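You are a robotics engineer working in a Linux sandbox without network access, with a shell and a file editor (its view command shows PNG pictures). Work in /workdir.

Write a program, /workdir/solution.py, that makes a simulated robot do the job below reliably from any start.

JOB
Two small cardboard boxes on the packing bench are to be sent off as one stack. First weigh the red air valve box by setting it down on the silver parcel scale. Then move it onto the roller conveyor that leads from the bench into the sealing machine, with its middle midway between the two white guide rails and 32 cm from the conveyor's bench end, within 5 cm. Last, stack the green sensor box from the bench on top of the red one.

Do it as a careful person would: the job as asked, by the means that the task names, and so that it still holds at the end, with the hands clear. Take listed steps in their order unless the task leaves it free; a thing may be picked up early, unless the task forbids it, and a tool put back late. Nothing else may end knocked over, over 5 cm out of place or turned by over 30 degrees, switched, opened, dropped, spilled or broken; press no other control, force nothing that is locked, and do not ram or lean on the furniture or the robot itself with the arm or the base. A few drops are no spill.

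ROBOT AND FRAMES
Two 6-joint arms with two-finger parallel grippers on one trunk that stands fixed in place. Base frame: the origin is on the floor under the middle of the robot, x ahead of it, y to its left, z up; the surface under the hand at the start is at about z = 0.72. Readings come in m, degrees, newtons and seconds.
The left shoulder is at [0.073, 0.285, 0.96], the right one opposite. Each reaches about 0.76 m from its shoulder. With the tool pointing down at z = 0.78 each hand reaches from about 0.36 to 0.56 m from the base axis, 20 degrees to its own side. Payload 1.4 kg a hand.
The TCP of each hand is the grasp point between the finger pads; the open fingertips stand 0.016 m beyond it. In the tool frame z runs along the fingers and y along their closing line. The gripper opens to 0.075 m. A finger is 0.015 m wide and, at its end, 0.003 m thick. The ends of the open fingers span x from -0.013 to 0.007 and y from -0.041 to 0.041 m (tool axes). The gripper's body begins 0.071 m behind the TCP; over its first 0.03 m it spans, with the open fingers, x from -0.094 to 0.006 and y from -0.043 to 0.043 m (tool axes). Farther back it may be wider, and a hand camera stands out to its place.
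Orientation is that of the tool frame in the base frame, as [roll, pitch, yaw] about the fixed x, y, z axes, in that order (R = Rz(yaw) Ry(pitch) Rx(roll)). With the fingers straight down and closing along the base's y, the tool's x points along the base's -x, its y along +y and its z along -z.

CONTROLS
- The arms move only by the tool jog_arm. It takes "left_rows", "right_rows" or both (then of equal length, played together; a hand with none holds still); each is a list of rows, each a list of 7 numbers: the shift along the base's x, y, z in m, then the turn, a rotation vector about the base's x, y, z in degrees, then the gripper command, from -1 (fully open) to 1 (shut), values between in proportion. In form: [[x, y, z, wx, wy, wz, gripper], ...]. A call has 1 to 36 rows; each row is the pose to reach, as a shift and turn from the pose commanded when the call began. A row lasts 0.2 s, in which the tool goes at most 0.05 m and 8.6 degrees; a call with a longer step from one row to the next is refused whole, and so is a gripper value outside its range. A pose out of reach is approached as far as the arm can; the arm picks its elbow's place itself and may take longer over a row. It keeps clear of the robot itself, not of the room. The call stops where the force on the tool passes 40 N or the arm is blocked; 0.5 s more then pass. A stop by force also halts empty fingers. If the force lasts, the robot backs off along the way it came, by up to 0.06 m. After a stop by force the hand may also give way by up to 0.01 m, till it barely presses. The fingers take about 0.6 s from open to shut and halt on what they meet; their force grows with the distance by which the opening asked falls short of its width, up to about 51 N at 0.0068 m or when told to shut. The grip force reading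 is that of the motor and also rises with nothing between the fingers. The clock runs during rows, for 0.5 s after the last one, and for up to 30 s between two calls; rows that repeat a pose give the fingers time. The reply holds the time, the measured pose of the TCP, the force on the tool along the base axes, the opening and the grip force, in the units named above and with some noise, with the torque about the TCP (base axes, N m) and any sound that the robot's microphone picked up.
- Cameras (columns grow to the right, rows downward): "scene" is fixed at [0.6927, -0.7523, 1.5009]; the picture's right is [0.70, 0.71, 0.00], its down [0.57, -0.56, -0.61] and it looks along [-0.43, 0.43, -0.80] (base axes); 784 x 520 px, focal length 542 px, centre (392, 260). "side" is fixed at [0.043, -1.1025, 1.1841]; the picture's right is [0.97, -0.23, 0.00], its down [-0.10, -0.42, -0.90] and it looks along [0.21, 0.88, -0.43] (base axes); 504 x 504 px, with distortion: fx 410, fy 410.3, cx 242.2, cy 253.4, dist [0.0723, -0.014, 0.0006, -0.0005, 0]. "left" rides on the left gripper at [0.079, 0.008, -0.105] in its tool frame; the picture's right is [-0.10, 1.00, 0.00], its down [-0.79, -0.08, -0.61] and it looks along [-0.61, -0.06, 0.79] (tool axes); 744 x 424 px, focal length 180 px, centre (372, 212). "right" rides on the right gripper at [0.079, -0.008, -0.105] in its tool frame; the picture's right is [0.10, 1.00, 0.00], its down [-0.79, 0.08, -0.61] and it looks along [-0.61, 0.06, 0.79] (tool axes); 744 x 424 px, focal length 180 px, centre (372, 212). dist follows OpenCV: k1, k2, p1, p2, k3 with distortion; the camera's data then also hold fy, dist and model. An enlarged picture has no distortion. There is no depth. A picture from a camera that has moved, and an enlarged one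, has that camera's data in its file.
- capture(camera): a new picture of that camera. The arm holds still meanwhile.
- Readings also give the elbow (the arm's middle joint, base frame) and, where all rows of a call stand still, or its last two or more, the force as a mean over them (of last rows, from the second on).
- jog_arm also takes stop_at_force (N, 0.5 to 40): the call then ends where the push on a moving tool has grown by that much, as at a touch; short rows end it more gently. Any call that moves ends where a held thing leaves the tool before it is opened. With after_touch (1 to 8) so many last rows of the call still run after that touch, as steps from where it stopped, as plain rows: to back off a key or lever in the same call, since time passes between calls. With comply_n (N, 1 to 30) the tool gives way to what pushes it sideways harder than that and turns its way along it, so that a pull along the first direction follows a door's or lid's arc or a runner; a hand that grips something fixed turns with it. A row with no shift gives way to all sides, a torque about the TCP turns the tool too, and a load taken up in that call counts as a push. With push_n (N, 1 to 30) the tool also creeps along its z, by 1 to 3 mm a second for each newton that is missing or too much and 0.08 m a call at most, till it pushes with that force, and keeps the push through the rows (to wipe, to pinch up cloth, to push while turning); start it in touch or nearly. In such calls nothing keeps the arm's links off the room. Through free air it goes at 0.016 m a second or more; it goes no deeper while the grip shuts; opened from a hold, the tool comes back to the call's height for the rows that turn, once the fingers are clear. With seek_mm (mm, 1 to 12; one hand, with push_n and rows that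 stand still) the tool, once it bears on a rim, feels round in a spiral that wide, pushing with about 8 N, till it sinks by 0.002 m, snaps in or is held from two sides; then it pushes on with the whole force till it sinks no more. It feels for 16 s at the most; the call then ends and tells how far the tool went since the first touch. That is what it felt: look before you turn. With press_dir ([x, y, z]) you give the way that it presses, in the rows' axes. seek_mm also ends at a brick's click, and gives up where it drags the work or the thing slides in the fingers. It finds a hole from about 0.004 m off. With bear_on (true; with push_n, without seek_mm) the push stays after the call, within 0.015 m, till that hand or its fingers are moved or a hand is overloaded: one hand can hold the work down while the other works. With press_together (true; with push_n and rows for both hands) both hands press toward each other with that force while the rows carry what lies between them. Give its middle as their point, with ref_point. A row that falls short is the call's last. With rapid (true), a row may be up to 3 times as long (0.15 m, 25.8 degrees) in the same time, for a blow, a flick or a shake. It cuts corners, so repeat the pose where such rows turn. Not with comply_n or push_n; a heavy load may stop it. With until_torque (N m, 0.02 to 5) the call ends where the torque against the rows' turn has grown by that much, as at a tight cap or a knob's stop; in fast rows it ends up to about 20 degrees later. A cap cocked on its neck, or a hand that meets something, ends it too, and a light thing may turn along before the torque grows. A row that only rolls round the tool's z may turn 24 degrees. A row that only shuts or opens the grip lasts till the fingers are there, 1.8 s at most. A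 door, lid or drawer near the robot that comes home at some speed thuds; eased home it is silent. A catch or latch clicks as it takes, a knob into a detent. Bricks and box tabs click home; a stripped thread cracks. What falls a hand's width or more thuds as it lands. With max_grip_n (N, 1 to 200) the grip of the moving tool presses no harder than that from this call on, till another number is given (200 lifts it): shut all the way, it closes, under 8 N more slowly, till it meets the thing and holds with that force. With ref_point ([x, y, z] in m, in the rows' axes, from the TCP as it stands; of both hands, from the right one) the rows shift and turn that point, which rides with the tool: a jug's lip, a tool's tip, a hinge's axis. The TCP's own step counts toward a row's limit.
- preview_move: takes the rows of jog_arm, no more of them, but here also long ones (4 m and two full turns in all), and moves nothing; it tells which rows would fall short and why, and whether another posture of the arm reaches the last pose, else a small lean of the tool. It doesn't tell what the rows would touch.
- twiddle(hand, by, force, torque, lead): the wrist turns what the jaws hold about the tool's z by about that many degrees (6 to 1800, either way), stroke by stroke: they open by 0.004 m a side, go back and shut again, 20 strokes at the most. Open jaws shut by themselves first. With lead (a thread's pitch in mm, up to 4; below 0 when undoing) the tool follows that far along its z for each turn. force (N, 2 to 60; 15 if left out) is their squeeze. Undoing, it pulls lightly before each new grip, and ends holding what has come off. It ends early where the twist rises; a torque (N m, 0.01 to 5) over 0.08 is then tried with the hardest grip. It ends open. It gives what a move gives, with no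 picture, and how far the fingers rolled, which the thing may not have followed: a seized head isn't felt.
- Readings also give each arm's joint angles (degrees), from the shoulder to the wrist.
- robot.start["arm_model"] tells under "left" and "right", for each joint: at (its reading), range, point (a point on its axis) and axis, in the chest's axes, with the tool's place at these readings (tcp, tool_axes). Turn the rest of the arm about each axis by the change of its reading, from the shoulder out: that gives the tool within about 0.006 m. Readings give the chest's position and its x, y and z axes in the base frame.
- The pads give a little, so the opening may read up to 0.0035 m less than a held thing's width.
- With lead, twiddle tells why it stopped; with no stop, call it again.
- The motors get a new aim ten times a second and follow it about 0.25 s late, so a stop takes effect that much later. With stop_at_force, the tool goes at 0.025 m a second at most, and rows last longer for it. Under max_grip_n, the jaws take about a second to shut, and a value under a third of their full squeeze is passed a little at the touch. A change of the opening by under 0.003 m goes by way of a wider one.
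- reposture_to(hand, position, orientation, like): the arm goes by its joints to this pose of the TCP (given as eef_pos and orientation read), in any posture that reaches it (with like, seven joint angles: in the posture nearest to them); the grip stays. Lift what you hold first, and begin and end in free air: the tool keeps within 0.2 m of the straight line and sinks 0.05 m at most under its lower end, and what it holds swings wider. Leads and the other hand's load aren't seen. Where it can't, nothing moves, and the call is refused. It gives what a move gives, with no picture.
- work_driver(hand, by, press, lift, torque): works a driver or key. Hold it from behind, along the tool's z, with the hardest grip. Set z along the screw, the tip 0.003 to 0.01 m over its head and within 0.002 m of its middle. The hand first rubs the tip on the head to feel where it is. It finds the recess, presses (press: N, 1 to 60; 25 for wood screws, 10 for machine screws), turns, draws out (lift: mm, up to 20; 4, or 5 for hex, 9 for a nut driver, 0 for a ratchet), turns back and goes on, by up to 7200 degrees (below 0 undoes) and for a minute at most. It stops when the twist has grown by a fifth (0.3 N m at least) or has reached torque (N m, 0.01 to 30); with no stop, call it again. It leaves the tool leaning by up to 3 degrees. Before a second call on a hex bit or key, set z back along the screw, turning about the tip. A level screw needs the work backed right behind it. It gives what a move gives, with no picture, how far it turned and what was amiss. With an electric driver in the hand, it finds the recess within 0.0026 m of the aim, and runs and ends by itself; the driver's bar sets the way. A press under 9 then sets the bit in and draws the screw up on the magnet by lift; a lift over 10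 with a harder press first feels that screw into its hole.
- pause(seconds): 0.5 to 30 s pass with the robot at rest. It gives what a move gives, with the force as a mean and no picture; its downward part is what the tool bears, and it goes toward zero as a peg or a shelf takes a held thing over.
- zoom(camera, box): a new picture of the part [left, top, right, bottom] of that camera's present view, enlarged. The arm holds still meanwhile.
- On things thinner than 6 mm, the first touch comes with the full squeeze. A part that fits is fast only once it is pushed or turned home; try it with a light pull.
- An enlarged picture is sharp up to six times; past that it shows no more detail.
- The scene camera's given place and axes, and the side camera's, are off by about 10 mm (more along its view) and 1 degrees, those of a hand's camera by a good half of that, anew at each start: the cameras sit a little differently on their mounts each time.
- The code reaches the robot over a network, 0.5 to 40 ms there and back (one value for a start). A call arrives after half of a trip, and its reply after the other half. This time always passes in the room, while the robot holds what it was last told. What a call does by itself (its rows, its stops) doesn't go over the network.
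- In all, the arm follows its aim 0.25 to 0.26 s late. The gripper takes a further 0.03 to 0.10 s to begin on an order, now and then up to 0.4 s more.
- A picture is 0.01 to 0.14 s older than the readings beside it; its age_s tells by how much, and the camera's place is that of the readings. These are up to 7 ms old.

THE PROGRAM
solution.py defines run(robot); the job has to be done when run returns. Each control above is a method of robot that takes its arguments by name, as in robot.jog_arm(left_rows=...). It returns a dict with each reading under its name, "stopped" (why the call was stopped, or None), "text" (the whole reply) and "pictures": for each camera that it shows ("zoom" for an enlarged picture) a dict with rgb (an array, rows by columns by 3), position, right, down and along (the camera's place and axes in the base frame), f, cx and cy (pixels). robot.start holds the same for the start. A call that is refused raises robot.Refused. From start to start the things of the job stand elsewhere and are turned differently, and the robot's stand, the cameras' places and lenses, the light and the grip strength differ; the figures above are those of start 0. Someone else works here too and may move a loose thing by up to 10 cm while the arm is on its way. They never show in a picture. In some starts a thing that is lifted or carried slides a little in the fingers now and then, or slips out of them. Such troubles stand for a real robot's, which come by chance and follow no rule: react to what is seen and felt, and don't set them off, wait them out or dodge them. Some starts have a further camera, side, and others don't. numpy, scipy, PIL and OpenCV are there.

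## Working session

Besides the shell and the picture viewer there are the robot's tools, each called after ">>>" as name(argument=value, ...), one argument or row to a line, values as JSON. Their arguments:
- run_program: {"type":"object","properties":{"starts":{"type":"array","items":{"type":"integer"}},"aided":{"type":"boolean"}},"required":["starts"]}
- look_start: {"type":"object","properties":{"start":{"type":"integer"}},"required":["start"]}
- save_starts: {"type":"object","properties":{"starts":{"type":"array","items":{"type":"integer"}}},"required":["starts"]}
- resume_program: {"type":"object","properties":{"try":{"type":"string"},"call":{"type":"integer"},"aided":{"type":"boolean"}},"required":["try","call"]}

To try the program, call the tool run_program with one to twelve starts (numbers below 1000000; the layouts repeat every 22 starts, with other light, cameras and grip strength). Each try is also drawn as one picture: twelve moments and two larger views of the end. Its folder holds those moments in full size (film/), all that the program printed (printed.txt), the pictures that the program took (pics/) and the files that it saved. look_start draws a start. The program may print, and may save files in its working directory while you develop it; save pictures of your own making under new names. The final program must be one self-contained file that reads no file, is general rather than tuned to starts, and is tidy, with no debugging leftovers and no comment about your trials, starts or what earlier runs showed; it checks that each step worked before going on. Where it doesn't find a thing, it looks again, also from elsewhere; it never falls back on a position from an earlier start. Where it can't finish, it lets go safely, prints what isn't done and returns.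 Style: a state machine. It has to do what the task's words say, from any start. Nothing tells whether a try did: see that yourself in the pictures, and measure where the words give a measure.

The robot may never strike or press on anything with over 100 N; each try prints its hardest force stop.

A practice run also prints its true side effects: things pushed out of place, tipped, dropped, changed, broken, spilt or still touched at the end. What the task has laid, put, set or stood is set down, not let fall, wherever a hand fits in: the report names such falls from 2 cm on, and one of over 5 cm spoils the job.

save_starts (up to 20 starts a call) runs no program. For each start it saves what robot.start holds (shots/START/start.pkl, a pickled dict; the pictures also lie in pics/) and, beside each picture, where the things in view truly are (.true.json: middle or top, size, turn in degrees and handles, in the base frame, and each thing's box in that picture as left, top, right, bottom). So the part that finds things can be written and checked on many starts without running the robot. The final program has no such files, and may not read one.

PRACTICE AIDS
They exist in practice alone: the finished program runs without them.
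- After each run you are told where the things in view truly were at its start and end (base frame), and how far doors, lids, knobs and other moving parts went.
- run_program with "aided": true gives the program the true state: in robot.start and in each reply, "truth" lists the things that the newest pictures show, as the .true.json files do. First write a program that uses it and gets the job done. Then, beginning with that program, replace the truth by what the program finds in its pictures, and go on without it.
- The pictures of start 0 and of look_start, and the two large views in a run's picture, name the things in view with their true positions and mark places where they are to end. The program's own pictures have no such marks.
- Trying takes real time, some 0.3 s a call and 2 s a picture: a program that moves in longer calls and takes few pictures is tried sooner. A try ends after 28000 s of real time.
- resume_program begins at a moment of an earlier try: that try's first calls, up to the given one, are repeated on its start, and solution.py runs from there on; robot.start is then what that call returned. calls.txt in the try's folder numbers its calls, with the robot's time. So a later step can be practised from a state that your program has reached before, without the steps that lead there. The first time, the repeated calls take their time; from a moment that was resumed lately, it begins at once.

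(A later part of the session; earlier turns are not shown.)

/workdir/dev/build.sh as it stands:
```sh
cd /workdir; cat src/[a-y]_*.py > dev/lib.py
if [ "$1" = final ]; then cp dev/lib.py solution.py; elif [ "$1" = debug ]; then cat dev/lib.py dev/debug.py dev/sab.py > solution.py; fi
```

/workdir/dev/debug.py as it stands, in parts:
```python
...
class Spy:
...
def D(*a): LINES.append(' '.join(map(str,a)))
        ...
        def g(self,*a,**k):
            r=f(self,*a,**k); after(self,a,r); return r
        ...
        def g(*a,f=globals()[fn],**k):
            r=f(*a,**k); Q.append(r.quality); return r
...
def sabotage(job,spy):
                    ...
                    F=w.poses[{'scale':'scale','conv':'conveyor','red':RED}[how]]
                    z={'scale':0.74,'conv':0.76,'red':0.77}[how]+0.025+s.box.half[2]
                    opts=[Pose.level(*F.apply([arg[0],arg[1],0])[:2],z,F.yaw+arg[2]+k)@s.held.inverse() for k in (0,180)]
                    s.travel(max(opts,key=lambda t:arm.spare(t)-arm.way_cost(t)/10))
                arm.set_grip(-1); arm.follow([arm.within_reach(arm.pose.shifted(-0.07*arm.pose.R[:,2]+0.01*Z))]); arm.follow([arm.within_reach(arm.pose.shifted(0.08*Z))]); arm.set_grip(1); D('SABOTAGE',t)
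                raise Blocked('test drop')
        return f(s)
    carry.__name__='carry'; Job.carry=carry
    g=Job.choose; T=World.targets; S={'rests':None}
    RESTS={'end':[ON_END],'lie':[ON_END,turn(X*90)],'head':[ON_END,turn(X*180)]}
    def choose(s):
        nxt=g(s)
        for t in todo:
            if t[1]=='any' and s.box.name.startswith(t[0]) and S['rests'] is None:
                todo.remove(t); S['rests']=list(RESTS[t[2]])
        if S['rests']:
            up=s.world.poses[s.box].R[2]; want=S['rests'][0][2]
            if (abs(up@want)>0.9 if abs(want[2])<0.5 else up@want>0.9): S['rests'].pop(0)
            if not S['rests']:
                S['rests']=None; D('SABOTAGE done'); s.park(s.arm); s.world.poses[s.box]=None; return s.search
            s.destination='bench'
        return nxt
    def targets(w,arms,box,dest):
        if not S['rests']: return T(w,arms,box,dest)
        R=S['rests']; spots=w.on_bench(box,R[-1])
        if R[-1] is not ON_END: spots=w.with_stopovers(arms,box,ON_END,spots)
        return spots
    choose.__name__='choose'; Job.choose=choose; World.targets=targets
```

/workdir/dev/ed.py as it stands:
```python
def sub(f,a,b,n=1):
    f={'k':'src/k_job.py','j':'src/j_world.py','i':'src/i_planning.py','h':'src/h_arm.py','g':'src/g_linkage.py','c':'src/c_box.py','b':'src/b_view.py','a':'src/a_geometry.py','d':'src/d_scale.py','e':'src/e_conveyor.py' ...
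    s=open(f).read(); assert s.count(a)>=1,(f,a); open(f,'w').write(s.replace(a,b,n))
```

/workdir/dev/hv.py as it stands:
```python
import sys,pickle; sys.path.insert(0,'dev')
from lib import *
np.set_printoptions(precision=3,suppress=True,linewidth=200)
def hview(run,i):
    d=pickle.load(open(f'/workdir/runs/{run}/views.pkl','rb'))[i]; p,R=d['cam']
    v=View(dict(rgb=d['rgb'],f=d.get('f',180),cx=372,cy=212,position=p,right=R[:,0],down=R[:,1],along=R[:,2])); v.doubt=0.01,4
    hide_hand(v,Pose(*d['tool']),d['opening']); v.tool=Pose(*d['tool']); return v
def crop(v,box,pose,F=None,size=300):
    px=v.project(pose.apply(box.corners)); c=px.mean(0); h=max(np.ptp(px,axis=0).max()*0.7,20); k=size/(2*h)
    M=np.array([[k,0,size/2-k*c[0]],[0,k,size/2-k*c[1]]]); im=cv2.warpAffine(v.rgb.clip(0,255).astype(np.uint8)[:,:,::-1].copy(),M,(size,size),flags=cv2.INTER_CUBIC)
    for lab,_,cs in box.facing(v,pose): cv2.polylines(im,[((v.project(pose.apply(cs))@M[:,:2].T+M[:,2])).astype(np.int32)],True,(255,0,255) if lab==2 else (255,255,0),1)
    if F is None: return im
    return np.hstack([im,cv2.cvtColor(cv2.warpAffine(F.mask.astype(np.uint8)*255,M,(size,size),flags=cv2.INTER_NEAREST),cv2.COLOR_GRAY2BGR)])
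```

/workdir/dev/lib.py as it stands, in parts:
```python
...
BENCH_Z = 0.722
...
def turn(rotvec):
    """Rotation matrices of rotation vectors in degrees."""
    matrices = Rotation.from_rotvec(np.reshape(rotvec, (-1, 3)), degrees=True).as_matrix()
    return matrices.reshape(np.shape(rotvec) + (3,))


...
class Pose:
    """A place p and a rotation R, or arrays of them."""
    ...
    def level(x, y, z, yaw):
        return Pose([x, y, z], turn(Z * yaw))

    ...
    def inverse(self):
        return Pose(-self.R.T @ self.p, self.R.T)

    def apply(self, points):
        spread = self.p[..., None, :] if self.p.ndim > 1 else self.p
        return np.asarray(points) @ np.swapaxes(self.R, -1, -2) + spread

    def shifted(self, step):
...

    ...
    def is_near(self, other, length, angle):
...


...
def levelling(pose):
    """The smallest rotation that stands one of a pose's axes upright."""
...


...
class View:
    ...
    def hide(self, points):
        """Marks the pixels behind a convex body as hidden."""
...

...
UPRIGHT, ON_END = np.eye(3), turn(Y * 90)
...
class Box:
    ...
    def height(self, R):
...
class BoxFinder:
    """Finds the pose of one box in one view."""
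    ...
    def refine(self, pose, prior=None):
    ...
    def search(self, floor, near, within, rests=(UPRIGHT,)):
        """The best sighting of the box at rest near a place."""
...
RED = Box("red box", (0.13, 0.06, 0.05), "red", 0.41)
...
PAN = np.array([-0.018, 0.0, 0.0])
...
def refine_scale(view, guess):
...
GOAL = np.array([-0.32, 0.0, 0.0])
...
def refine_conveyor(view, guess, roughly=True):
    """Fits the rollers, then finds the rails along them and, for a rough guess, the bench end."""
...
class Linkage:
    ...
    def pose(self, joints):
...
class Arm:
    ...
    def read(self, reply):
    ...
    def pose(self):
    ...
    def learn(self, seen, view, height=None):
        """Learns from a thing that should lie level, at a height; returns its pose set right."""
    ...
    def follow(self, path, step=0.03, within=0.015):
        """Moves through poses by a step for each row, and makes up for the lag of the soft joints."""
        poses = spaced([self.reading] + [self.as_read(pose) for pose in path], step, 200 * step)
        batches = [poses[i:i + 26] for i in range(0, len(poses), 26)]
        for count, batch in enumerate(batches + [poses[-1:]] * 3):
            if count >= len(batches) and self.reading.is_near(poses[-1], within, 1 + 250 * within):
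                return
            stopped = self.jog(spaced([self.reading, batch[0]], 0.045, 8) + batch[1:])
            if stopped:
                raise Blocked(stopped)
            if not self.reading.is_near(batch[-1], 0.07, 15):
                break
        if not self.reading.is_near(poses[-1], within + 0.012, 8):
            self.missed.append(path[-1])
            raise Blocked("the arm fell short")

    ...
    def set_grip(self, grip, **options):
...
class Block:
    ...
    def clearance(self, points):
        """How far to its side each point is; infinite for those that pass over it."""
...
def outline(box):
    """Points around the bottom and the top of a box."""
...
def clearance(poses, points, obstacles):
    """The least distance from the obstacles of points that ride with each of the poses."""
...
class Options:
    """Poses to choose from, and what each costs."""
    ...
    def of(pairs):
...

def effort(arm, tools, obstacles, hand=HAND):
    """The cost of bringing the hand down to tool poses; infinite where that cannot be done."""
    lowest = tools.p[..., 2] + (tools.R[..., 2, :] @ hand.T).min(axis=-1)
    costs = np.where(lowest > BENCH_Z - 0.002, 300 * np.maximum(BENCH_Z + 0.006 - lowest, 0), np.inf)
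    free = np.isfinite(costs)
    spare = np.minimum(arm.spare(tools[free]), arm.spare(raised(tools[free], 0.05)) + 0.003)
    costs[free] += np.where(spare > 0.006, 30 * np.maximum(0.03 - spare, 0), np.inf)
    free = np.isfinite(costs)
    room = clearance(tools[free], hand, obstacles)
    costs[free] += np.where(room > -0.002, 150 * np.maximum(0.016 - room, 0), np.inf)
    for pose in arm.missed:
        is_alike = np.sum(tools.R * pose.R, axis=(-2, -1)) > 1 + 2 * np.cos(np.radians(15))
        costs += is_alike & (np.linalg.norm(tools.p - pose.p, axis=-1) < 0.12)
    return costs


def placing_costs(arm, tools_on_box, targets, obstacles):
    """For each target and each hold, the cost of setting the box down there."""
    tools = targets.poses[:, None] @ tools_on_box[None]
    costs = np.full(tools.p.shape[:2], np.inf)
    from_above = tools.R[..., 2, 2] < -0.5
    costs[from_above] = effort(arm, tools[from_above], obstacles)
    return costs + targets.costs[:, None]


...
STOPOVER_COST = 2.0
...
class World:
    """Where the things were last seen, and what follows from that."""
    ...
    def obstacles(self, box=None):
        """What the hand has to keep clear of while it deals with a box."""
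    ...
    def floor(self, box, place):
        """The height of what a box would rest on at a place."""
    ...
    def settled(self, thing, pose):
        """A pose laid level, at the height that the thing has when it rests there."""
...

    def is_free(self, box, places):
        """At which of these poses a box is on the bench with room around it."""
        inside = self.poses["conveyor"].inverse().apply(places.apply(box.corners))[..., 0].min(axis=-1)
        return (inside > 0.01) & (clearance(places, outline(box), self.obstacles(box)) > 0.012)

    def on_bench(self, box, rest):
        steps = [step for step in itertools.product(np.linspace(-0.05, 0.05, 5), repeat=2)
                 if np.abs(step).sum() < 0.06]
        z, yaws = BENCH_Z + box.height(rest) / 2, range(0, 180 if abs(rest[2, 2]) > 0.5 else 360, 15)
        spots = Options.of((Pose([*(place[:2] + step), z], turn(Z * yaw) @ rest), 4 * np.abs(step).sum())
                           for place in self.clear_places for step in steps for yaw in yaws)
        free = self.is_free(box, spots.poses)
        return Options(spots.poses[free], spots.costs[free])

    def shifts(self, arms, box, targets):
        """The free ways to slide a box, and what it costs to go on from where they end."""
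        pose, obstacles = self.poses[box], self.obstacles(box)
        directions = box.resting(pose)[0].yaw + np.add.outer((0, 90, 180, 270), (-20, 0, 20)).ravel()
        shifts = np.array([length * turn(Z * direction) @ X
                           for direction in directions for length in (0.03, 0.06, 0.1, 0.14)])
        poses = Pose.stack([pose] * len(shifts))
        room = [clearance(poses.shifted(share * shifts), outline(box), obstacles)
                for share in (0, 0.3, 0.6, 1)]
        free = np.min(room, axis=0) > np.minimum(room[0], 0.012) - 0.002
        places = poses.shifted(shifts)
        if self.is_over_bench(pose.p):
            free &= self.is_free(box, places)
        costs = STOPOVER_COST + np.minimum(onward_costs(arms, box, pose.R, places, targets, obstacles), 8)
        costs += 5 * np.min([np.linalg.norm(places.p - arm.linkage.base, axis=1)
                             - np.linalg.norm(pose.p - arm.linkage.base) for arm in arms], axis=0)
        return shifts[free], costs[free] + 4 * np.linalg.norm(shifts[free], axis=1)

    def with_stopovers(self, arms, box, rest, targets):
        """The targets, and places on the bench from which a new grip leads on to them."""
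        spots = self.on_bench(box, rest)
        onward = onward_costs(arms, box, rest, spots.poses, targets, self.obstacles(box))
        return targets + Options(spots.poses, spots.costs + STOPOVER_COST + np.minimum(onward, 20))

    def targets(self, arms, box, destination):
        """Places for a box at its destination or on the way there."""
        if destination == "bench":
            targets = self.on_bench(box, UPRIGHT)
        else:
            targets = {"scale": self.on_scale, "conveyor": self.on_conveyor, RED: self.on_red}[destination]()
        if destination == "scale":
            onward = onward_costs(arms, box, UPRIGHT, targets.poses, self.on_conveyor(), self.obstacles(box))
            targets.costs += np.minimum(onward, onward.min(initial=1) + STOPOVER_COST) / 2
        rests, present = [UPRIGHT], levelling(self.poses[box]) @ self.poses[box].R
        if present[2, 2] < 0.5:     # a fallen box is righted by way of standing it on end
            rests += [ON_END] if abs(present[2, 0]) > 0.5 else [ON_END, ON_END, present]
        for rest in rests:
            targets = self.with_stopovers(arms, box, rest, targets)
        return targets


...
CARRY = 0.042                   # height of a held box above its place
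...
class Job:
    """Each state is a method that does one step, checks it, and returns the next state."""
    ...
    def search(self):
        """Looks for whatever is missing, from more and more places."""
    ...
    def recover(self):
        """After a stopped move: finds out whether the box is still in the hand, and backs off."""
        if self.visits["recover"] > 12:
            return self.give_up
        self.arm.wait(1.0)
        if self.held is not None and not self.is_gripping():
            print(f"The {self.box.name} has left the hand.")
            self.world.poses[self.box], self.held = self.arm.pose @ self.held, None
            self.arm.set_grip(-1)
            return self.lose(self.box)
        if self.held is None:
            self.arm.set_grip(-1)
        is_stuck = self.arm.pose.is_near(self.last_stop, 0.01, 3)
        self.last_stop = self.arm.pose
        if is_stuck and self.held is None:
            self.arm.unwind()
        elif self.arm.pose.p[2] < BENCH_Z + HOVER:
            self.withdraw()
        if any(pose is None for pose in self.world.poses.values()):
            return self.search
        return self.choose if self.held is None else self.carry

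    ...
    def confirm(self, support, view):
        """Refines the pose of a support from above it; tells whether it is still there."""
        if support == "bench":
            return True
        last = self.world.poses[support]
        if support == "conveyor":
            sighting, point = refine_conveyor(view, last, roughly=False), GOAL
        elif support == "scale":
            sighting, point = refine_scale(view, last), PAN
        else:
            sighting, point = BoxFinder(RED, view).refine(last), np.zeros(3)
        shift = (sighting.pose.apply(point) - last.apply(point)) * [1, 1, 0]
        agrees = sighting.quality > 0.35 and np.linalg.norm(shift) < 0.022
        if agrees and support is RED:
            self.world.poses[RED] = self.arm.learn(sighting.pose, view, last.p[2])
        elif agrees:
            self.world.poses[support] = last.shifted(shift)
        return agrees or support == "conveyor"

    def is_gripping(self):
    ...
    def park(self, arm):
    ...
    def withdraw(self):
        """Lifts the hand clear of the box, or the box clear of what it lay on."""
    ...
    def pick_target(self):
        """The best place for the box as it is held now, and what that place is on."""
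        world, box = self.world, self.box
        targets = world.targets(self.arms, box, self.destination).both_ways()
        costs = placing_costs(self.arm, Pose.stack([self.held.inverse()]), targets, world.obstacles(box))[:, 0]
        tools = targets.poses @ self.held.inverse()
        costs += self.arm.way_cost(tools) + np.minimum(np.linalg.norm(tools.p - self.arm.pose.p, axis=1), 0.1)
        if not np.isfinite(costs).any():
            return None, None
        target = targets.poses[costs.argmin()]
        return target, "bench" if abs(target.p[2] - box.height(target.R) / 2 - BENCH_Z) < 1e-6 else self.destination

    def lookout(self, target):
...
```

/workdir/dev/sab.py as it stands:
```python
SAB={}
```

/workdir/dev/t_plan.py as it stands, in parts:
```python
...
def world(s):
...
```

```bash
cd /workdir; cat > dev/t_rel.py <<'E'
import sys,re,glob; sys.path.insert(0,'dev')
from hv import *
T={1012:(7,-4),1013:(7,2),1018:(6,-1),1000:(6,5),1008:(5,-3),1011:(9,-9),1036:(7,1),1037:(1,8),1038:(10,-4),1039:(-3,4),1041:(10,3),1042:(30,-2),1043:(5,1),1045:(8,-1),1046:(5,2),1047:(12,5),1048:(4,-4),1049:(6,1)}
for s,t in T.items():
    run=glob.glob(f'runs/02[12]_start{s}')[0]; L=open(run+'/debug.txt').read().split('\n')
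    i=[k for k,l in enumerate(L) if 'confirm' in l and 'conve' in l][-1]
    m=re.search(r'\[(.*?)\] y(-?\d+)',L[i]); g=np.array(m[1].split(),float)/1000; C=Pose.level(*g,float(m[2]))@Pose(-GOAL,np.eye(3))
    held=int(re.search(r'look (\d+)',[l for l in L[:i] if ' look ' in l][-1])[1])
    j=next(k for k in range(i,len(L)) if ' look ' in L[k]); n=int(re.search(r'look (\d+)',L[j])[1])
    m=re.search(r'\[(.*?)\] y(-?\d+)',L[j+1]); red=Pose.level(*np.array(m[1].split(),float)/1000,float(m[2]))
    v=hview(run[5:],n); r=BoxFinder(RED,v).refine(red); v.hide(r.pose.apply(RED.corners))
    out=[]
    for roughly in (False,True):
        c=refine_conveyor(v,C,roughly); out.append(f"q{c.quality:.2f} {np.round((C.R@(c.pose.inverse().apply(r.pose.p)-GOAL))[:2]*1000)}")
    v=hview(run[5:],held); v.hide(red.shifted(CARRY*Z).apply(RED.corners))
    for roughly in (False,True):
        c=refine_conveyor(v,C,roughly); out.append(f"q{c.quality:.2f} {np.round((red.p-c.pose.apply(GOAL))[:2]*1000)}")
    print(s,t,np.round((red.p-g)[:2]*1000),' | '.join(out))
E
sh dev/build.sh; python dev/t_rel.py
```

```text
1012 (7, -4) [ 7. -1.] q0.41 [ 6. -4.] | q0.51 [67. 66.] | q0.34 [ 7. -2.] | q0.47 [130.  66.]
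1013 (7, 2) [7. 3.] q0.62 [6. 2.] | q0.62 [6. 2.] | q0.57 [7. 3.] | q0.57 [7. 3.]
1018 (6, -1) [8. 2.] q0.40 [ 6. -4.] | q0.40 [ 6. -4.] | q0.34 [8. 3.] | q0.39 [132.  63.]
1000 (6, 5) [5. 0.] q0.56 [6. 2.] | q0.57 [6. 2.] | q0.52 [5. 0.] | q0.59 [68. 43.]
1008 (5, -3) [ 8. -1.] q0.45 [ 4. -2.] | q0.58 [66. -4.] | q0.38 [ 8. -1.] | q0.38 [ 8. -1.]
1011 (9, -9) [ 8. -4.] q0.59 [ 8. -9.] | q0.59 [ 8. -9.] | q0.53 [ 8. -3.] | q0.53 [ 8. -4.]
1036 (7, 1) [7. 3.] q0.52 [ 6. -0.] | q0.59 [70. 63.] | q0.61 [7. 3.] | q0.61 [7. 2.]
1037 (1, 8) [0. 1.] q0.70 [3. 5.] | q0.70 [3. 5.] | q0.72 [1. 1.] | q0.72 [1. 1.]
1038 (10, -4) [ 9. -3.] q0.42 [10. -4.] | q0.42 [10. -4.] | q0.36 [ 9. -3.] | q0.46 [129.  77.]
1039 (-3, 4) [5. 8.] q0.48 [-2. -3.] | q0.47 [-3. -3.] | q0.61 [5. 8.] | q0.61 [5. 8.]
1041 (10, 3) [ 7. -2.] q0.64 [ 9. -0.] | q0.64 [ 9. -0.] | q0.33 [13.  4.] | q0.39 [135.  32.]
1042 (30, -2) [4. 0.] q0.42 [29. -5.] | q0.42 [29. -5.] | q0.37 [30. -3.] | q0.38 [30. -2.]
1043 (5, 1) [ 5. -2.] q0.56 [ 5. -2.] | q0.56 [ 5. -2.] | q0.57 [ 5. -1.] | q0.55 [129.  38.]
1045 (8, -1) [ 8. -2.] q0.43 [7. 0.] | q0.50 [68. -3.] | q0.36 [ 8. -2.] | q0.47 [129.  66.]
1046 (5, 2) [6. 4.] q0.66 [4. 0.] | q0.66 [65.  3.] | q0.53 [6. 4.] | q0.52 [6. 4.]
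1047 (12, 5) [ 6. -1.] q0.12 [-20. -28.] | q0.32 [68. 54.] | q0.38 [58.  2.] | q0.34 [121.   4.]
1048 (4, -4) [ 6. -1.] q0.60 [ 3. -3.] | q0.60 [ 3. -4.] | q0.60 [ 6. -1.] | q0.60 [ 6. -1.]
1049 (6, 1) [7. 5.] q0.43 [ 6. -1.] | q0.43 [ 6. -0.] | q0.41 [6. 5.] | q0.41 [6. 5.]
```

```bash
cd /workdir; cat dev/ed.py dev/mksab.py dev/t_right.py dev/t_plan.py dev/brief.sh dev/after.sh; cp -r src src_v2
```

```text
def sub(f,a,b,n=1):
    f={'k':'src/k_job.py','j':'src/j_world.py','i':'src/i_planning.py','h':'src/h_arm.py','g':'src/g_linkage.py','c':'src/c_box.py','b':'src/b_view.py','a':'src/a_geometry.py','d':'src/d_scale.py','e':'src/e_conveyor.py','f':'src/f_fingers.py','dbg':'dev/debug.py'}.get(f,f)
    s=open(f).read(); assert s.count(a)>=1,(f,a); open(f,'w').write(s.replace(a,b,n))
# usage: python dev/mksab.py layout:box:dest:how[:arg] ...   (writes dev/sab.py: test drops for the debug build)
import sys; sys.path.insert(0,'dev')
from common import truth
T={}
for a in sys.argv[1:]:
    s,box,dest,how,*arg=a.split(':'); c=truth(int(s))['red']['centre']
    T.setdefault((round(c[0],3),round(c[1],3)),[]).append((box,dest,how,[float(x) for x in arg]))
open('dev/sab.py','w').write(f'SAB={T!r}\n')
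import sys; sys.argv=['x']; from t_plan import *
np.set_printoptions(precision=2,suppress=True,linewidth=200)
rng=np.random.default_rng(0)
for s in (4,12,3,5,17,19):
  r=Rb(); r.start=load(s); arms=[Arm(r,'right',0),Arm(r,'left',30)]
  for box in (RED,GREEN):
    w=world(s); rest=FALLEN[rng.integers(3)]; where=rng.integers(3)
    if box is GREEN: w.poses[RED]=w.on_conveyor().poses[38]
    p=[w.poses[box].p,w.poses['scale'].apply(PAN),w.poses['conveyor'].apply([-0.15,0.03,0])][where]
    w.poses[box]=w.settled(box,Pose(p,turn(Z*rng.uniform(0,360))@rest)); out=[]; t=time.time()
    for k in range(6):
        T=w.targets(arms,box,'bench'); ob=w.obstacles(box); p=plan_pick(arms,box,w.poses[box],T,ob)
        if p.cost>15: out.append('NONE'); break
        TT=T.both_ways(); c=placing_costs(p.arm,Pose.stack([p.hold]),TT,ob)[:,0]; P=TT.poses[c.argmin()]; w.poses[box]=P
        out.append(f"{p.arm.hand[0]} {p.cost:.1f} {np.rint(P.R[2])} {P.p[:2]}")
        if w.is_upright(box): break
    print(s,box.name,where,np.rint(rest[2]),' | '.join(out),round(time.time()-t))
import sys,time; sys.path.insert(0,'dev')
from calib import *
np.set_printoptions(precision=3,suppress=True,linewidth=200)
class Rb: pass
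def world(s):
    T=truth(s); w=World(); C=room(s); C.p[2]=0.72
    w.poses={RED:Pose.level(*T['red']['centre'],T['red']['yaw']),GREEN:Pose.level(*T['green']['centre'],T['green']['yaw']),'conveyor':C}
    w.poses['scale']=Pose.level(*T['parcel scale pan']['top'],C.yaw)@Pose.level(0.018,0,0,0)
    w.clear_places=[w.poses[RED].p,w.poses[GREEN].p]; return w
def desc(h):
    e=Rotation.from_matrix(h.R@DOWN.T).as_euler('ZXY',degrees=True); return f"pit{-e[2]:.0f} rol{e[1]:.0f} off{h.p[0]*1000*np.cos(np.radians(e[0])):.0f}"
if __name__=='__main__':
  for s in range(22):
    r=Rb(); r.start=load(s); arms=[Arm(r,'right',0),Arm(r,'left',30)]; w=world(s); out=[]; t=time.time()
    for a in arms: a.tilt=np.array([float(sys.argv[1]),float(sys.argv[2]),0])
    for box,dest in ((RED,'scale'),(RED,'conveyor'),(GREEN,RED)):
        for k in range(3):
            T=w.targets(arms,box,dest); ob=w.obstacles(box); p=plan_pick(arms,box,w.poses[box],T,ob)
            if p.cost>15: out.append('NONE'); break
            TT=T.both_ways(); c=placing_costs(p.arm,Pose.stack([p.hold]),TT,ob)[:,0]; j=c.argmin(); P=TT.poses[j]
            w.poses[box]=P; p.arm.reading=P@p.hold
            done={'scale':w.red_on_scale,'conveyor':w.red_on_goal,RED:w.green_on_red}[dest]()
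            extra=''
            if dest=='conveyor' and done: q=w.poses['conveyor'].inverse()@P; extra=f" y{q.p[1]*1000:.0f} yaw{wrap(q.yaw,180):.0f}"
            out.append(f"{p.arm.hand[0]} {p.cost:.1f} {desc(p.hold)}{extra}"+('' if done else f' STOP{P.p[:2]}'))
            if done: break
    print(s,' | '.join(out),round(time.time()-t,1))
# brief view of a run's log
grep -v "^    #.* look\|^choose\|^carry\|^set_down ->\|^check_placing\|^grasp ->" runs/$1/debug.txt | awk '!/^    #.* jog/ || /stopped|reach/' | sed 's/ tl0//; s/  */ /g' | cut -c1-${2:-150}
# lines after a pattern in a run's log: after.sh run pattern count [before]
grep -v "^    #.* look\|^choose\|^carry ->\|^set_down ->\|^grasp -> carry" runs/$1/debug.txt | sed 's/ tl0//; s/  */ /g' | awk '!/^ #.* jog/ || /stopped/' | cut -c1-140 | grep -A$3 -B${4:-0} "$2"
```

```bash
cd /workdir; cat > /tmp/e.py <<'E'
import sys; sys.path.insert(0,'dev')
from ed import sub
sub('j','''    def is_free(self, box, places):
        """At which of these poses a box is on the bench with room around it."""
        inside = self.poses["conveyor"].inverse().apply(places.apply(box.corners))[..., 0].min(axis=-1)
        return (inside > 0.01) & (clearance(places, outline(box), self.obstacles(box)) > 0.012)

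    def on_bench(self, box, rest):
        steps = [step for step in itertools.product(np.linspace(-0.05, 0.05, 5), repeat=2)
                 if np.abs(step).sum() < 0.06]
        z, yaws = BENCH_Z + box.height(rest) / 2, range(0, 180 if abs(rest[2, 2]) > 0.5 else 360, 15)
        spots = Options.of((Pose([*(place[:2] + step), z], turn(Z * yaw) @ rest), 4 * np.abs(step).sum())
                           for place in self.clear_places for step in steps for yaw in yaws)
        free = self.is_free(box, spots.poses)
        return Options(spots.poses[free], spots.costs[free])
''','''    def is_free(self, box, places, room=0.012):
        """At which of these poses a box is on the bench with room around it."""
        inside = self.poses["conveyor"].inverse().apply(places.apply(box.corners))[..., 0].min(axis=-1)
        return (inside > room - 0.002) & (clearance(places, outline(box), self.obstacles(box)) > room)

    def on_bench(self, box, rest):
        """Free places on the bench for a box that is turned like that, and then about the vertical."""
        steps = [step for step in itertools.product(np.linspace(-0.05, 0.05, 5), repeat=2)
                 if np.abs(step).sum() < 0.06]
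        z = BENCH_Z + box.height(rest) / 2
        turns = turn(np.outer(range(0, 180 if rest is UPRIGHT else 360, 15), Z)) @ rest
        spots = Options.of((Pose([*(place[:2] + step), z], R), 4 * np.abs(step).sum())
                           for place in self.clear_places for step in steps for R in turns)
        free = self.is_free(box, spots.poses, 0.012 if rest is UPRIGHT else 0.035)
        return Options(spots.poses[free], spots.costs[free])

    def tipping(self, box, rest):
        """Poses just over the bench from which a fallen box tips toward upright when it is let go."""
        if abs(rest[2, 0]) > 0.5:
            slant = turn(Y * 30)
        else:
            slant = turn(X * (40 if rest[2, 2] > -0.5 else 118))
        spots = self.on_bench(box, slant)
        return Options(spots.poses.shifted(0.008 * Z), spots.costs + STOPOVER_COST)
''')
sub('j','''        rests, present = [UPRIGHT], levelling(self.poses[box]) @ self.poses[box].R
        if present[2, 2] < 0.5:     # a fallen box is righted by way of standing it on end
            rests += [ON_END] if abs(present[2, 0]) > 0.5 else [ON_END, ON_END, present]
        for rest in rests:
            targets = self.with_stopovers(arms, box, rest, targets)
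        return targets
''','''        targets, rest = self.with_stopovers(arms, box, UPRIGHT, targets), self.settled(box, self.poses[box]).R
        if rest[2, 2] < 0.5:
            targets = self.with_stopovers(arms, box, rest, targets + self.tipping(box, rest))
        return targets
''')
sub('i','tools.R[..., 2, 2] < -0.5','tools.R[..., 2, 2] < -0.45')
sub('k','''        return target, "bench" if abs(target.p[2] - box.height(target.R) / 2 - BENCH_Z) < 1e-6 else self.destination
''','''        return target, "bench" if world.floor(box, target.p) == BENCH_Z else self.destination
''')
sub('k','''        self.world.poses[self.box], self.held = self.arm.pose @ self.held, None
        self.arm.set_grip(-1)
        self.withdraw()
''','''        self.world.poses[self.box] = self.world.settled(self.box, self.arm.pose @ self.held)
        self.held = None
        self.arm.set_grip(-1)
        self.withdraw()
''')
sub('k','''        last = self.world.poses[support]
        if support == "conveyor":
            sighting, point = refine_conveyor(view, last, roughly=False), GOAL
        elif support == "scale":
            sighting, point = refine_scale(view, last), PAN
        else:
            sighting, point = BoxFinder(RED, view).refine(last), np.zeros(3)
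        shift = (sighting.pose.apply(point) - last.apply(point)) * [1, 1, 0]
        agrees = sighting.quality > 0.35 and np.linalg.norm(shift) < 0.022
        if agrees and support is RED:
            self.world.poses[RED] = self.arm.learn(sighting.pose, view, last.p[2])
        elif agrees:
            self.world.poses[support] = last.shifted(shift)
        return agrees or support == "conveyor"
''','''        poses, last = self.world.poses, self.world.poses[support]
        if support == "conveyor":
            sighting = refine_conveyor(view, last, roughly=False)
            shift = last.inverse().apply(sighting.pose.apply(GOAL)) - GOAL
            if sighting.quality > 0.3:      # a long shift along the conveyor may be the next roller's
                poses[support] = last.shifted(last.R @ (shift * [abs(shift[0]) < 0.02, 1, 0]))
            return True
        sighting = refine_scale(view, last) if support == "scale" else BoxFinder(RED, view).refine(last)
        shift = (sighting.pose.p - last.p) * [1, 1, 0]
        if sighting.quality < 0.35 or np.linalg.norm(shift) > 0.022:
            return False
        poses[support] = self.arm.learn(sighting.pose, view, last.p[2]) if support is RED else last.shifted(shift)
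        return True
''')
sub('h','''            if not self.reading.is_near(batch[-1], 0.07, 15):
                break
''','''            if not self.reading.is_near(batch[-1], 0.03 if self.upward_force > 10 else 0.07, 15):
                break
''')
E
python /tmp/e.py; sed -i "s/if w.is_upright(box): break/w.poses[box]=w.settled(box,P)\n        if w.poses[box].lean<5: break/; s/rest=FALLEN\[rng.integers(3)\]/rest=FALLEN[rng.integers(5)]/; s/for s in (4,12,3,5,17,19)/for s in (4,12,3,5,17,19,9,13,20,0)/; s/{np.rint(P.R\[2\])}/{np.round(P.R[2],1)}/" dev/t_right.py; sh dev/build.sh; python dev/t_right.py
```

```text
4 red box 1 [1. 0. 0.] r 2.7 [1. 0. 0.] [ 0.42 -0.29] | r 0.7 [0. 0. 1.] [ 0.42 -0.29] 1
4 green box 0 [ 0. -1.  0.] r 3.9 [ 0.  -0.6  0.8] [ 0.55 -0.28] 4
12 red box 2 [0. 1. 0.] r 2.4 [0.  0.6 0.8] [ 0.54 -0.24] 0
12 green box 1 [ 0.  0. -1.] r 4.3 [ 0.   0.9 -0.5] [ 0.68 -0.16] | NONE 3
3 red box 1 [-1.  0.  0.] l 3.4 [-1.  0.  0.] [0.44 0.15] | l 0.6 [0. 0. 1.] [0.44 0.15] 1
3 green box 2 [ 0. -1.  0.] r 3.7 [ 0.  -0.6  0.8] [0.44 0.15] 4
5 red box 2 [ 0. -1.  0.] NONE 0
5 green box 2 [-1.  0.  0.] l 2.0 [0. 0. 1.] [0.31 0.39] 2
17 red box 2 [0. 1. 0.] NONE 0
17 green box 0 [0. 1. 0.] r 4.2 [0.  0.6 0.8] [ 0.61 -0.21] 2
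19 red box 0 [ 0.  0. -1.] r 3.4 [ 0.  -0.9 -0.5] [ 0.43 -0.42] | r 2.3 [ 0.  -0.6  0.8] [ 0.43 -0.42] 2
19 green box 2 [0. 1. 0.] r 3.8 [0.  0.6 0.8] [ 0.43 -0.42] 4
9 red box 1 [ 0. -1.  0.] r 2.7 [ 0.  -0.6  0.8] [ 0.54 -0.24] 0
9 green box 2 [ 0.  0. -1.] r 3.7 [ 0.   0.9 -0.5] [ 0.52 -0.26] | r 3.8 [0.  0.6 0.8] [ 0.52 -0.26] 4
13 red box 2 [ 0. -1.  0.] r 2.2 [ 0.  -0.6  0.8] [0.45 0.17] 1
13 green box 2 [1. 0. 0.] r 2.1 [0.5 0.  0.9] [0.45 0.17] 3
20 red box 0 [1. 0. 0.] l 0.7 [0. 0. 1.] [0.34 0.28] 0
20 green box 1 [1. 0. 0.] l 2.9 [0.5 0.  0.9] [0.3  0.38] 2
0 red box 1 [ 0.  0. -1.] r 3.6 [ 0.   0.9 -0.5] [ 0.44 -0.29] | r 2.3 [0.  0.6 0.8] [ 0.44 -0.29] 1
0 green box 2 [0. 1. 0.] r 4.5 [0.  0.6 0.8] [ 0.61 -0.36] 2
```

```bash
cd /workdir; cat > /tmp/e.py <<'E'
import sys; sys.path.insert(0,'dev')
from ed import sub
sub('j','''    def tipping(self, box, rest):''','''    def tipping(self, arms, box, rest):''')
sub('j','''        return Options(spots.poses.shifted(0.008 * Z), spots.costs + STOPOVER_COST)
''','''        far = np.maximum(shoulder_distance(arms, spots.poses.p) - 0.5, 0)
        return Options(spots.poses.shifted(0.008 * Z), spots.costs + STOPOVER_COST + 15 * far)
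''')
sub('j','self.tipping(box, rest)','self.tipping(arms, box, rest)')
sub('j','''        costs += 5 * np.min([np.linalg.norm(places.p - arm.linkage.base, axis=1)
                             - np.linalg.norm(pose.p - arm.linkage.base) for arm in arms], axis=0)
''','''        costs += 5 * (shoulder_distance(arms, places.p) - shoulder_distance(arms, pose.p))
''')
sub('j','''        return targets + Options(spots.poses, spots.costs + STOPOVER_COST + np.minimum(onward, 20))
''','''        spots.costs += STOPOVER_COST * (1 if rest is UPRIGHT else 2) + np.minimum(onward, 20)
        return targets + spots
''')
sub('i','''def effort(arm,''','''def shoulder_distance(arms, places):
    return np.min([np.linalg.norm(places - arm.linkage.base, axis=-1) for arm in arms], axis=0)


def effort(arm,''')
s=open('dev/debug.py').read()
a=s.index("    g=Job.choose; T=World.targets")
s=s[:a]+'''    g=Job.choose; T=World.targets; S={'rests':None}
    RESTS={'end':[turn(Y*90)],'lie':[turn(X*62)],'head':[turn(X*62),turn(X*140)]}
    def choose(s):
        nxt=g(s)
        for t in todo:
            if t[1]=='any' and s.box.name.startswith(t[0]) and S['rests'] is None:
                todo.remove(t); S['rests']=list(RESTS[t[2]])
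        if S['rests']:
            up=s.world.poses[s.box].R[2]; P=Pose(X,S['rests'][0]); want=(levelling(P)@P.R)[2]
            if (abs(up@want)>0.9 if abs(want[2])<0.5 else up@want>0.9): S['rests'].pop(0)
            if not S['rests']:
                S['rests']=None; D('SABOTAGE done'); s.park(s.arm); s.world.poses[s.box]=None; return s.search
            s.destination='bench'
        return nxt
    def targets(w,arms,box,dest):
        if not S['rests']: return T(w,arms,box,dest)
        R=S['rests'][0]; spots=w.on_bench(box,R); spots=Options(spots.poses.shifted(0.008*Z*(abs(R[2,0])<0.5)),spots.costs+15*np.maximum(shoulder_distance(arms,spots.poses.p)-0.5,0))
        return w.with_stopovers(arms,box,UPRIGHT,spots) if w.poses[box].lean<20 else spots
    choose.__name__='choose'; Job.choose=choose; World.targets=targets
'''
open('dev/debug.py','w').write(s)
E
python /tmp/e.py; sh dev/build.sh; python dev/t_right.py; python dev/mksab.py 4:green:any:lie 7:red:any:lie 11:green:any:end 18:red:any:end; sh dev/build.sh debug
```

```text
4 red box 1 [1. 0. 0.] r 4.7 [1. 0. 0.] [ 0.42 -0.29] | r 0.7 [0. 0. 1.] [ 0.42 -0.29] 1
4 green box 0 [ 0. -1.  0.] r 4.0 [ 0.  -0.6  0.8] [ 0.44 -0.29] 3
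12 red box 2 [0. 1. 0.] r 2.7 [0.  0.6 0.8] [ 0.54 -0.24] 0
12 green box 1 [ 0.  0. -1.] r 4.4 [ 0.   0.9 -0.5] [ 0.51 -0.24] | r 4.2 [0.  0.6 0.8] [ 0.54 -0.24] 3
3 red box 1 [-1.  0.  0.] l 5.4 [-1.  0.  0.] [0.44 0.15] | l 0.6 [0. 0. 1.] [0.44 0.15] 1
3 green box 2 [ 0. -1.  0.] r 3.7 [ 0.  -0.6  0.8] [0.44 0.15] 3
5 red box 2 [ 0. -1.  0.] NONE 0
5 green box 2 [-1.  0.  0.] l 2.0 [0. 0. 1.] [0.31 0.39] 1
17 red box 2 [0. 1. 0.] NONE 0
17 green box 0 [0. 1. 0.] r 4.6 [0.  0.6 0.8] [ 0.52 -0.18] 2
19 red box 0 [ 0.  0. -1.] r 3.4 [ 0.  -0.9 -0.5] [ 0.43 -0.42] | r 2.3 [ 0.  -0.6  0.8] [ 0.43 -0.42] 2
19 green box 2 [0. 1. 0.] r 3.8 [0.  0.6 0.8] [ 0.43 -0.42] 3
9 red box 1 [ 0. -1.  0.] r 3.0 [ 0.  -0.6  0.8] [ 0.54 -0.24] 0
9 green box 2 [ 0.  0. -1.] r 3.7 [ 0.   0.9 -0.5] [ 0.52 -0.26] | r 3.8 [0.  0.6 0.8] [ 0.52 -0.26] 3
13 red box 2 [ 0. -1.  0.] r 2.2 [ 0.  -0.6  0.8] [0.45 0.17] 1
13 green box 2 [1. 0. 0.] r 2.1 [0.5 0.  0.9] [0.45 0.17] 2
20 red box 0 [1. 0. 0.] l 0.7 [0. 0. 1.] [0.34 0.28] 0
20 green box 1 [1. 0. 0.] l 2.9 [0.5 0.  0.9] [0.3  0.38] 2
0 red box 1 [ 0.  0. -1.] r 3.6 [ 0.   0.9 -0.5] [ 0.44 -0.29] | r 2.3 [0.  0.6 0.8] [ 0.44 -0.29] 1
0 green box 2 [0. 1. 0.] r 4.7 [0.  0.6 0.8] [ 0.44 -0.29] 2
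```

>>> run_program(
  starts=[4,7,11,18],
  aided=true,
)

```text
start 4: the program ran to its end; ended at 334 s after 222 calls; force stops 0; side effects: none; picture: runs/023_start4/film.png
truly, at the start (base frame, m): parts pack middle [0.417, -0.289, 0.747], turned 93.0 degrees; parcel scale pan top [0.423, -0.5, 0.74], turned 90.0 degrees; infeed conveyor top [0.025, -0.536, 0.72], turned 90.0 degrees; parts pack middle [0.548, -0.278, 0.742], turned 168.0 degrees; measuring jug middle [0.45, 0.18, 0.794], turned 70.0 degrees; parcel scale middle [0.441, -0.5, 0.731], turned 90.0 degrees; second infeed roller middle [0.247, -0.568, 0.698], turned to 0.0 degrees (shut 0.0, open 360.0); third infeed roller middle [0.185, -0.568, 0.698], turned to 0.0 degrees (shut 0.0, open 360.0); first infeed roller middle [0.308, -0.568, 0.698], turned to 0.0 degrees (shut 0.0, open 360.0); fourth infeed roller middle [0.124, -0.568, 0.698], turned to 0.0 degrees (shut 0.0, open 360.0); parcel scale tare button middle [0.527, -0.445, 0.741], slid to -0.0 (shut 0.0, open 0.002); fifth infeed roller middle [0.062, -0.568, 0.698], turned to 0.0 degrees (shut 0.0, open 360.0)
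truly, at the end (base frame, m): parts pack middle [0.033, -0.534, 0.745], turned -2.0 degrees; parcel scale pan top [0.423, -0.5, 0.74], turned 90.0 degrees; infeed conveyor top [0.025, -0.536, 0.72], turned 90.0 degrees; parts pack middle [0.032, -0.534, 0.79], turned 177.0 degrees; pen pot middle [0.43, 0.59, 0.771], turned 90.0 degrees; measuring jug middle [0.45, 0.18, 0.794], turned 70.0 degrees; parcel scale middle [0.441, -0.5, 0.731], turned 90.0 degrees; spray bottle trigger middle [0.595, 0.558, 0.947], turned to -0.0 degrees (shut 0.0, open 20.0); parcel scale tare button middle [0.527, -0.445, 0.741], slid to -0.0 (shut 0.0, open 0.002); first infeed roller middle [0.308, -0.568, 0.698], turned to 0.0 degrees (shut 0.0, open 360.0); second infeed roller middle [0.247, -0.568, 0.698], turned to 0.0 degrees (shut 0.0, open 360.0); third infeed roller middle [0.185, -0.568, 0.698], turned to 0.0 degrees (shut 0.0, open 360.0); fourth infeed roller middle [0.124, -0.568, 0.698], turned to 0.0 degrees (shut 0.0, open 360.0); spray bottle middle [0.63, 0.57, 0.857], turned 20.0 degrees
truly, parts that move: second infeed roller turns from 0 (shut) to 360 (open) degrees: 0 at the start, 0 to 0 on the way, 0 at the end; third infeed roller turns from 0 (shut) to 360 (open) degrees: 0 at the start, 0 to 0 on the way, 0 at the end; first infeed roller turns from 0 (shut) to 360 (open) degrees: 0 at the start, 0 to 0 on the way, 0 at the end; fourth infeed roller turns from 0 (shut) to 360 (open) degrees: 0 at the start, 0 to 0 on the way, 0 at the end; parcel scale tare button slides from 0 (shut) to 2 (open) mm: -0 at the start, -0 to -0 on the way, -0 at the end; fifth infeed roller turns from 0 (shut) to 360 (open) degrees: 0 at the start, 0 to 0 on the way, 0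 at the end; spray bottle trigger turns from 0 (shut) to 20 (open) degrees: -0 at the start, -0 to -0 on the way, -0 at the end; sixth infeed roller turns from 0 (shut) to 360 (open) degrees: 0 at the start, 0 to 0 on the way, -0 at the end
The red box is weighed.
set_down: the arm fell short
choose: the arm fell short
solution.py:1382: UserWarning: Gimbal lock detected. Setting third angle to zero since it is not possible to uniquely determine all angles.
  state = state()
Done: the red box is weighed and lies on the conveyor, with the green box on top.

start 7: the program ran to its end; ended at 211 s after 165 calls; force stops 0; side effects: none; picture: runs/023_start7/film.png
truly, at the start (base frame, m): parts pack middle [0.483, -0.136, 0.747], turned -10.0 degrees; parcel scale pan top [0.462, -0.451, 0.74], turned 90.0 degrees; infeed conveyor top [0.025, -0.537, 0.72], turned 90.0 degrees; parts pack middle [0.437, -0.256, 0.742], turned 17.0 degrees; measuring jug middle [0.45, 0.18, 0.794], turned 70.0 degrees; spray bottle trigger middle [0.596, 0.557, 0.947], turned to -0.0 degrees (shut 0.0, open 20.0); pen pot middle [0.43, 0.59, 0.771], turned 90.0 degrees; parcel scale middle [0.48, -0.451, 0.731], turned 90.0 degrees; first infeed roller middle [0.308, -0.568, 0.698], turned to 0.0 degrees (shut 0.0, open 360.0); second infeed roller middle [0.247, -0.568, 0.698], turned to 0.0 degrees (shut 0.0, open 360.0); third infeed roller middle [0.185, -0.568, 0.698], turned to 0.0 degrees (shut 0.0, open 360.0); dispatch card middle [0.635, 0.35, 0.723], turned 86.0 degrees; spray bottle middle [0.63, 0.57, 0.857], turned 20.0 degrees; fourth infeed roller middle [0.124, -0.568, 0.698], turned to 0.0 degrees (shut 0.0, open 360.0); parcel scale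 tare button middle [0.566, -0.396, 0.741], slid to -0.0 (shut 0.0, open 0.002); fifth infeed roller middle [0.062, -0.568, 0.698], turned to 0.0 degrees (shut 0.0, open 360.0)
truly, at the end (base frame, m): parts pack middle [0.029, -0.54, 0.745], turned 0.0 degrees; parcel scale pan top [0.462, -0.451, 0.74], turned 90.0 degrees; infeed conveyor top [0.025, -0.537, 0.72], turned 90.0 degrees; parts pack middle [0.027, -0.542, 0.79], turned 0.0 degrees; pen pot middle [0.43, 0.59, 0.771], turned 90.0 degrees; parcel scale middle [0.48, -0.451, 0.731], turned 90.0 degrees; measuring jug middle [0.45, 0.18, 0.794], turned 70.0 degrees; spray bottle trigger middle [0.596, 0.557, 0.947], turned to -0.0 degrees (shut 0.0, open 20.0); parcel scale tare button middle [0.566, -0.396, 0.741], slid to -0.0 (shut 0.0, open 0.002); second infeed roller middle [0.247, -0.568, 0.698], turned to 0.0 degrees (shut 0.0, open 360.0); first infeed roller middle [0.308, -0.568, 0.698], turned to 0.0 degrees (shut 0.0, open 360.0); third infeed roller middle [0.185, -0.568, 0.698], turned to 0.0 degrees (shut 0.0, open 360.0); fourth infeed roller middle [0.124, -0.568, 0.698], turned to 0.0 degrees (shut 0.0, open 360.0); fifth infeed roller middle [0.062, -0.568, 0.698], turned to 0.0 degrees (shut 0.0, open 360.0); spray bottle middle [0.63, 0.57, 0.857], turned 20.0 degrees
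truly, parts that move: spray bottle trigger turns from 0 (shut) to 20 (open) degrees: -0 at the start, -0 to -0 on the way, -0 at the end; first infeed roller turns from 0 (shut) to 360 (open) degrees: 0 at the start, 0 to 0 on the way, 0 at the end; second infeed roller turns from 0 (shut) to 360 (open) degrees: 0 at the start, 0 to 0 on the way, 0 at the end; third infeed roller turns from 0 (shut) to 360 (open) degrees: 0 at the start, 0 to 0 on the way, 0 at the end; fourth infeed roller turns from 0 (shut) to 360 (open) degrees: 0 at the start, 0 to 0 on the way, 0 at the end; parcel scale tare button slides from 0 (shut) to 2 (open) mm: -0 at the start, -0 to -0 on the way, -0 at the end; fifth infeed roller turns from 0 (shut) to 360 (open) degrees: 0 at the start, 0 to 0 on the way, 0 at the end; sixth infeed roller turns from 0 (shut) to 360 (open) degrees: 0 at the start, 0 to 0 on the way, 0 at the end
set_down: the red box did not come down on its place
solution.py:1382: UserWarning: Gimbal lock detected. Setting third angle to zero since it is not possible to uniquely determine all angles.
  state = state()
The red box is weighed.
regrip: stopped in row 1 (right hand): the held thing left the tool; the commanded pose is now the measured one
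The green box has left the hand.
Done: the red box is weighed and lies on the conveyor, with the green box on top.

start 11: the program ran to its end; ended at 222 s after 162 calls; force stops 0; side effects: none; picture: runs/023_start11/film.png
truly, at the start (base frame, m): parts pack middle [0.381, -0.22, 0.747], turned 98.0 degrees; parcel scale pan top [0.426, -0.5, 0.74], turned 90.0 degrees; infeed conveyor top [0.025, -0.537, 0.72], turned 90.0 degrees; parts pack middle [0.542, -0.262, 0.742], turned 35.0 degrees; measuring jug middle [0.45, 0.18, 0.794], turned 70.0 degrees; parcel scale middle [0.444, -0.5, 0.731], turned 90.0 degrees; parcel scale tare button middle [0.53, -0.445, 0.741], slid to -0.0 (shut 0.0, open 0.002); first infeed roller middle [0.308, -0.568, 0.698], turned to 0.0 degrees (shut 0.0, open 360.0); second infeed roller middle [0.247, -0.568, 0.698], turned to 0.0 degrees (shut 0.0, open 360.0); third infeed roller middle [0.185, -0.568, 0.698], turned to 0.0 degrees (shut 0.0, open 360.0); fourth infeed roller middle [0.124, -0.568, 0.698], turned to 0.0 degrees (shut 0.0, open 360.0); fifth infeed roller middle [0.062, -0.568, 0.698], turned to 0.0 degrees (shut 0.0, open 360.0); sixth infeed roller middle [0.001, -0.568, 0.698], turned to 0.0 degrees (shut 0.0, open 360.0)
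truly, at the end (base frame, m): parts pack middle [0.033, -0.536, 0.745], turned -1.0 degrees; parcel scale pan top [0.426, -0.5, 0.74], turned 90.0 degrees; infeed conveyor top [0.025, -0.537, 0.72], turned 90.0 degrees; parts pack middle [0.03, -0.539, 0.79], turned -1.0 degrees; pen pot middle [0.43, 0.59, 0.771], turned 90.0 degrees; measuring jug middle [0.45, 0.18, 0.794], turned 70.0 degrees; parcel scale middle [0.444, -0.5, 0.731], turned 90.0 degrees; spray bottle trigger middle [0.596, 0.557, 0.947], turned to -0.0 degrees (shut 0.0, open 20.0); parcel scale tare button middle [0.53, -0.445, 0.741], slid to -0.0 (shut 0.0, open 0.002); second infeed roller middle [0.247, -0.568, 0.698], turned to 0.0 degrees (shut 0.0, open 360.0); first infeed roller middle [0.308, -0.568, 0.698], turned to 0.0 degrees (shut 0.0, open 360.0); third infeed roller middle [0.185, -0.568, 0.698], turned to -0.8 degrees (shut 0.0, open 360.0); fourth infeed roller middle [0.124, -0.568, 0.698], turned to 0.0 degrees (shut 0.0, open 360.0)
truly, parts that move: parcel scale tare button slides from 0 (shut) to 2 (open) mm: -0 at the start, -0 to -0 on the way, -0 at the end; first infeed roller turns from 0 (shut) to 360 (open) degrees: 0 at the start, 0 to 0 on the way, 0 at the end; second infeed roller turns from 0 (shut) to 360 (open) degrees: 0 at the start, 0 to 0 on the way, 0 at the end; third infeed roller turns from 0 (shut) to 360 (open) degrees: 0 at the start, -0.8 to 0 on the way, -0.8 at the end; fourth infeed roller turns from 0 (shut) to 360 (open) degrees: 0 at the start, 0 to 0 on the way, 0 at the end; fifth infeed roller turns from 0 (shut) to 360 (open) degrees: 0 at the start, 0 to 0 on the way, 0 at the end; sixth infeed roller turns from 0 (shut) to 360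 (open) degrees: 0 at the start, 0 to 0 on the way, 0 at the end; spray bottle trigger turns from 0 (shut) to 20 (open) degrees: -0 at the start, -0 to -0 on the way, -0 at the end
The red box is weighed.
carry: stopped in row 26 (right hand): the held thing left the tool; the commanded pose is now the measured one
The green box has left the hand.
regrip: stopped in row 2 (right hand): the held thing left the tool; the commanded pose is now the measured one
The green box has left the hand.
regrip: stopped in row 2 (right hand): the held thing left the tool; the commanded pose is now the measured one
The green box has left the hand.
carry: stopped in row 7 (right hand): the held thing left the tool; the commanded pose is now the measured one
The green box has left the hand.
Done: the red box is weighed and lies on the conveyor, with the green box on top.

start 18: the program ran to its end; ended at 275 s after 178 calls; force stops 0; side effects: pack tipped; picture: runs/023_start18/film.png
truly, at the start (base frame, m): parts pack middle [0.466, -0.215, 0.747], turned -12.0 degrees; parcel scale pan top [0.462, -0.431, 0.74], turned 90.0 degrees; infeed conveyor top [0.025, -0.536, 0.72], turned 90.0 degrees; parts pack middle [0.551, -0.085, 0.742], turned -33.0 degrees; measuring jug middle [0.45, 0.18, 0.794], turned 70.0 degrees; parcel scale middle [0.48, -0.431, 0.731], turned 90.0 degrees; second infeed roller middle [0.247, -0.568, 0.698], turned to 0.0 degrees (shut 0.0, open 360.0); first infeed roller middle [0.308, -0.568, 0.698], turned to 0.0 degrees (shut 0.0, open 360.0); third infeed roller middle [0.185, -0.568, 0.698], turned to 0.0 degrees (shut 0.0, open 360.0); parcel scale tare button middle [0.566, -0.376, 0.741], slid to -0.0 (shut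 0.0, open 0.002); fourth infeed roller middle [0.124, -0.568, 0.698], turned to 0.0 degrees (shut 0.0, open 360.0)
truly, at the end (base frame, m): 
truly, parts that move: second infeed roller turns from 0 (shut) to 360 (open) degrees: 0 at the start, 0 to 0 on the way, 0 at the end; first infeed roller turns from 0 (shut) to 360 (open) degrees: 0 at the start, 0 to 0 on the way, 0 at the end; third infeed roller turns from 0 (shut) to 360 (open) degrees: 0 at the start, 0 to 0 on the way, 0 at the end; parcel scale tare button slides from 0 (shut) to 2 (open) mm: -0 at the start, -0 to -0 on the way, -0 at the end; fourth infeed roller turns from 0 (shut) to 360 (open) degrees: 0 at the start, 0 to 0 on the way, 0 at the end; spray bottle trigger turns from 0 (shut) to 20 (open) degrees: -0 at the start, -0 to -0 on the way, -0 at the end; fifth infeed roller turns from 0 (shut) to 360 (open) degrees: 0 at the start, 0 to 0 on the way, 0 at the end; sixth infeed roller turns from 0 (shut) to 360 (open) degrees: 0 at the start, 0 to 0 on the way, 0 at the end
grasp: the arm fell short
recover: the arm fell short
grasp: the arm fell short
solution.py:1382: UserWarning: Gimbal lock detected. Setting third angle to zero since it is not possible to uniquely determine all angles.
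  state = state()
The red box is nowhere to be seen.
Not done: weighing the red box; setting it on the conveyor; stacking the green box on it
```

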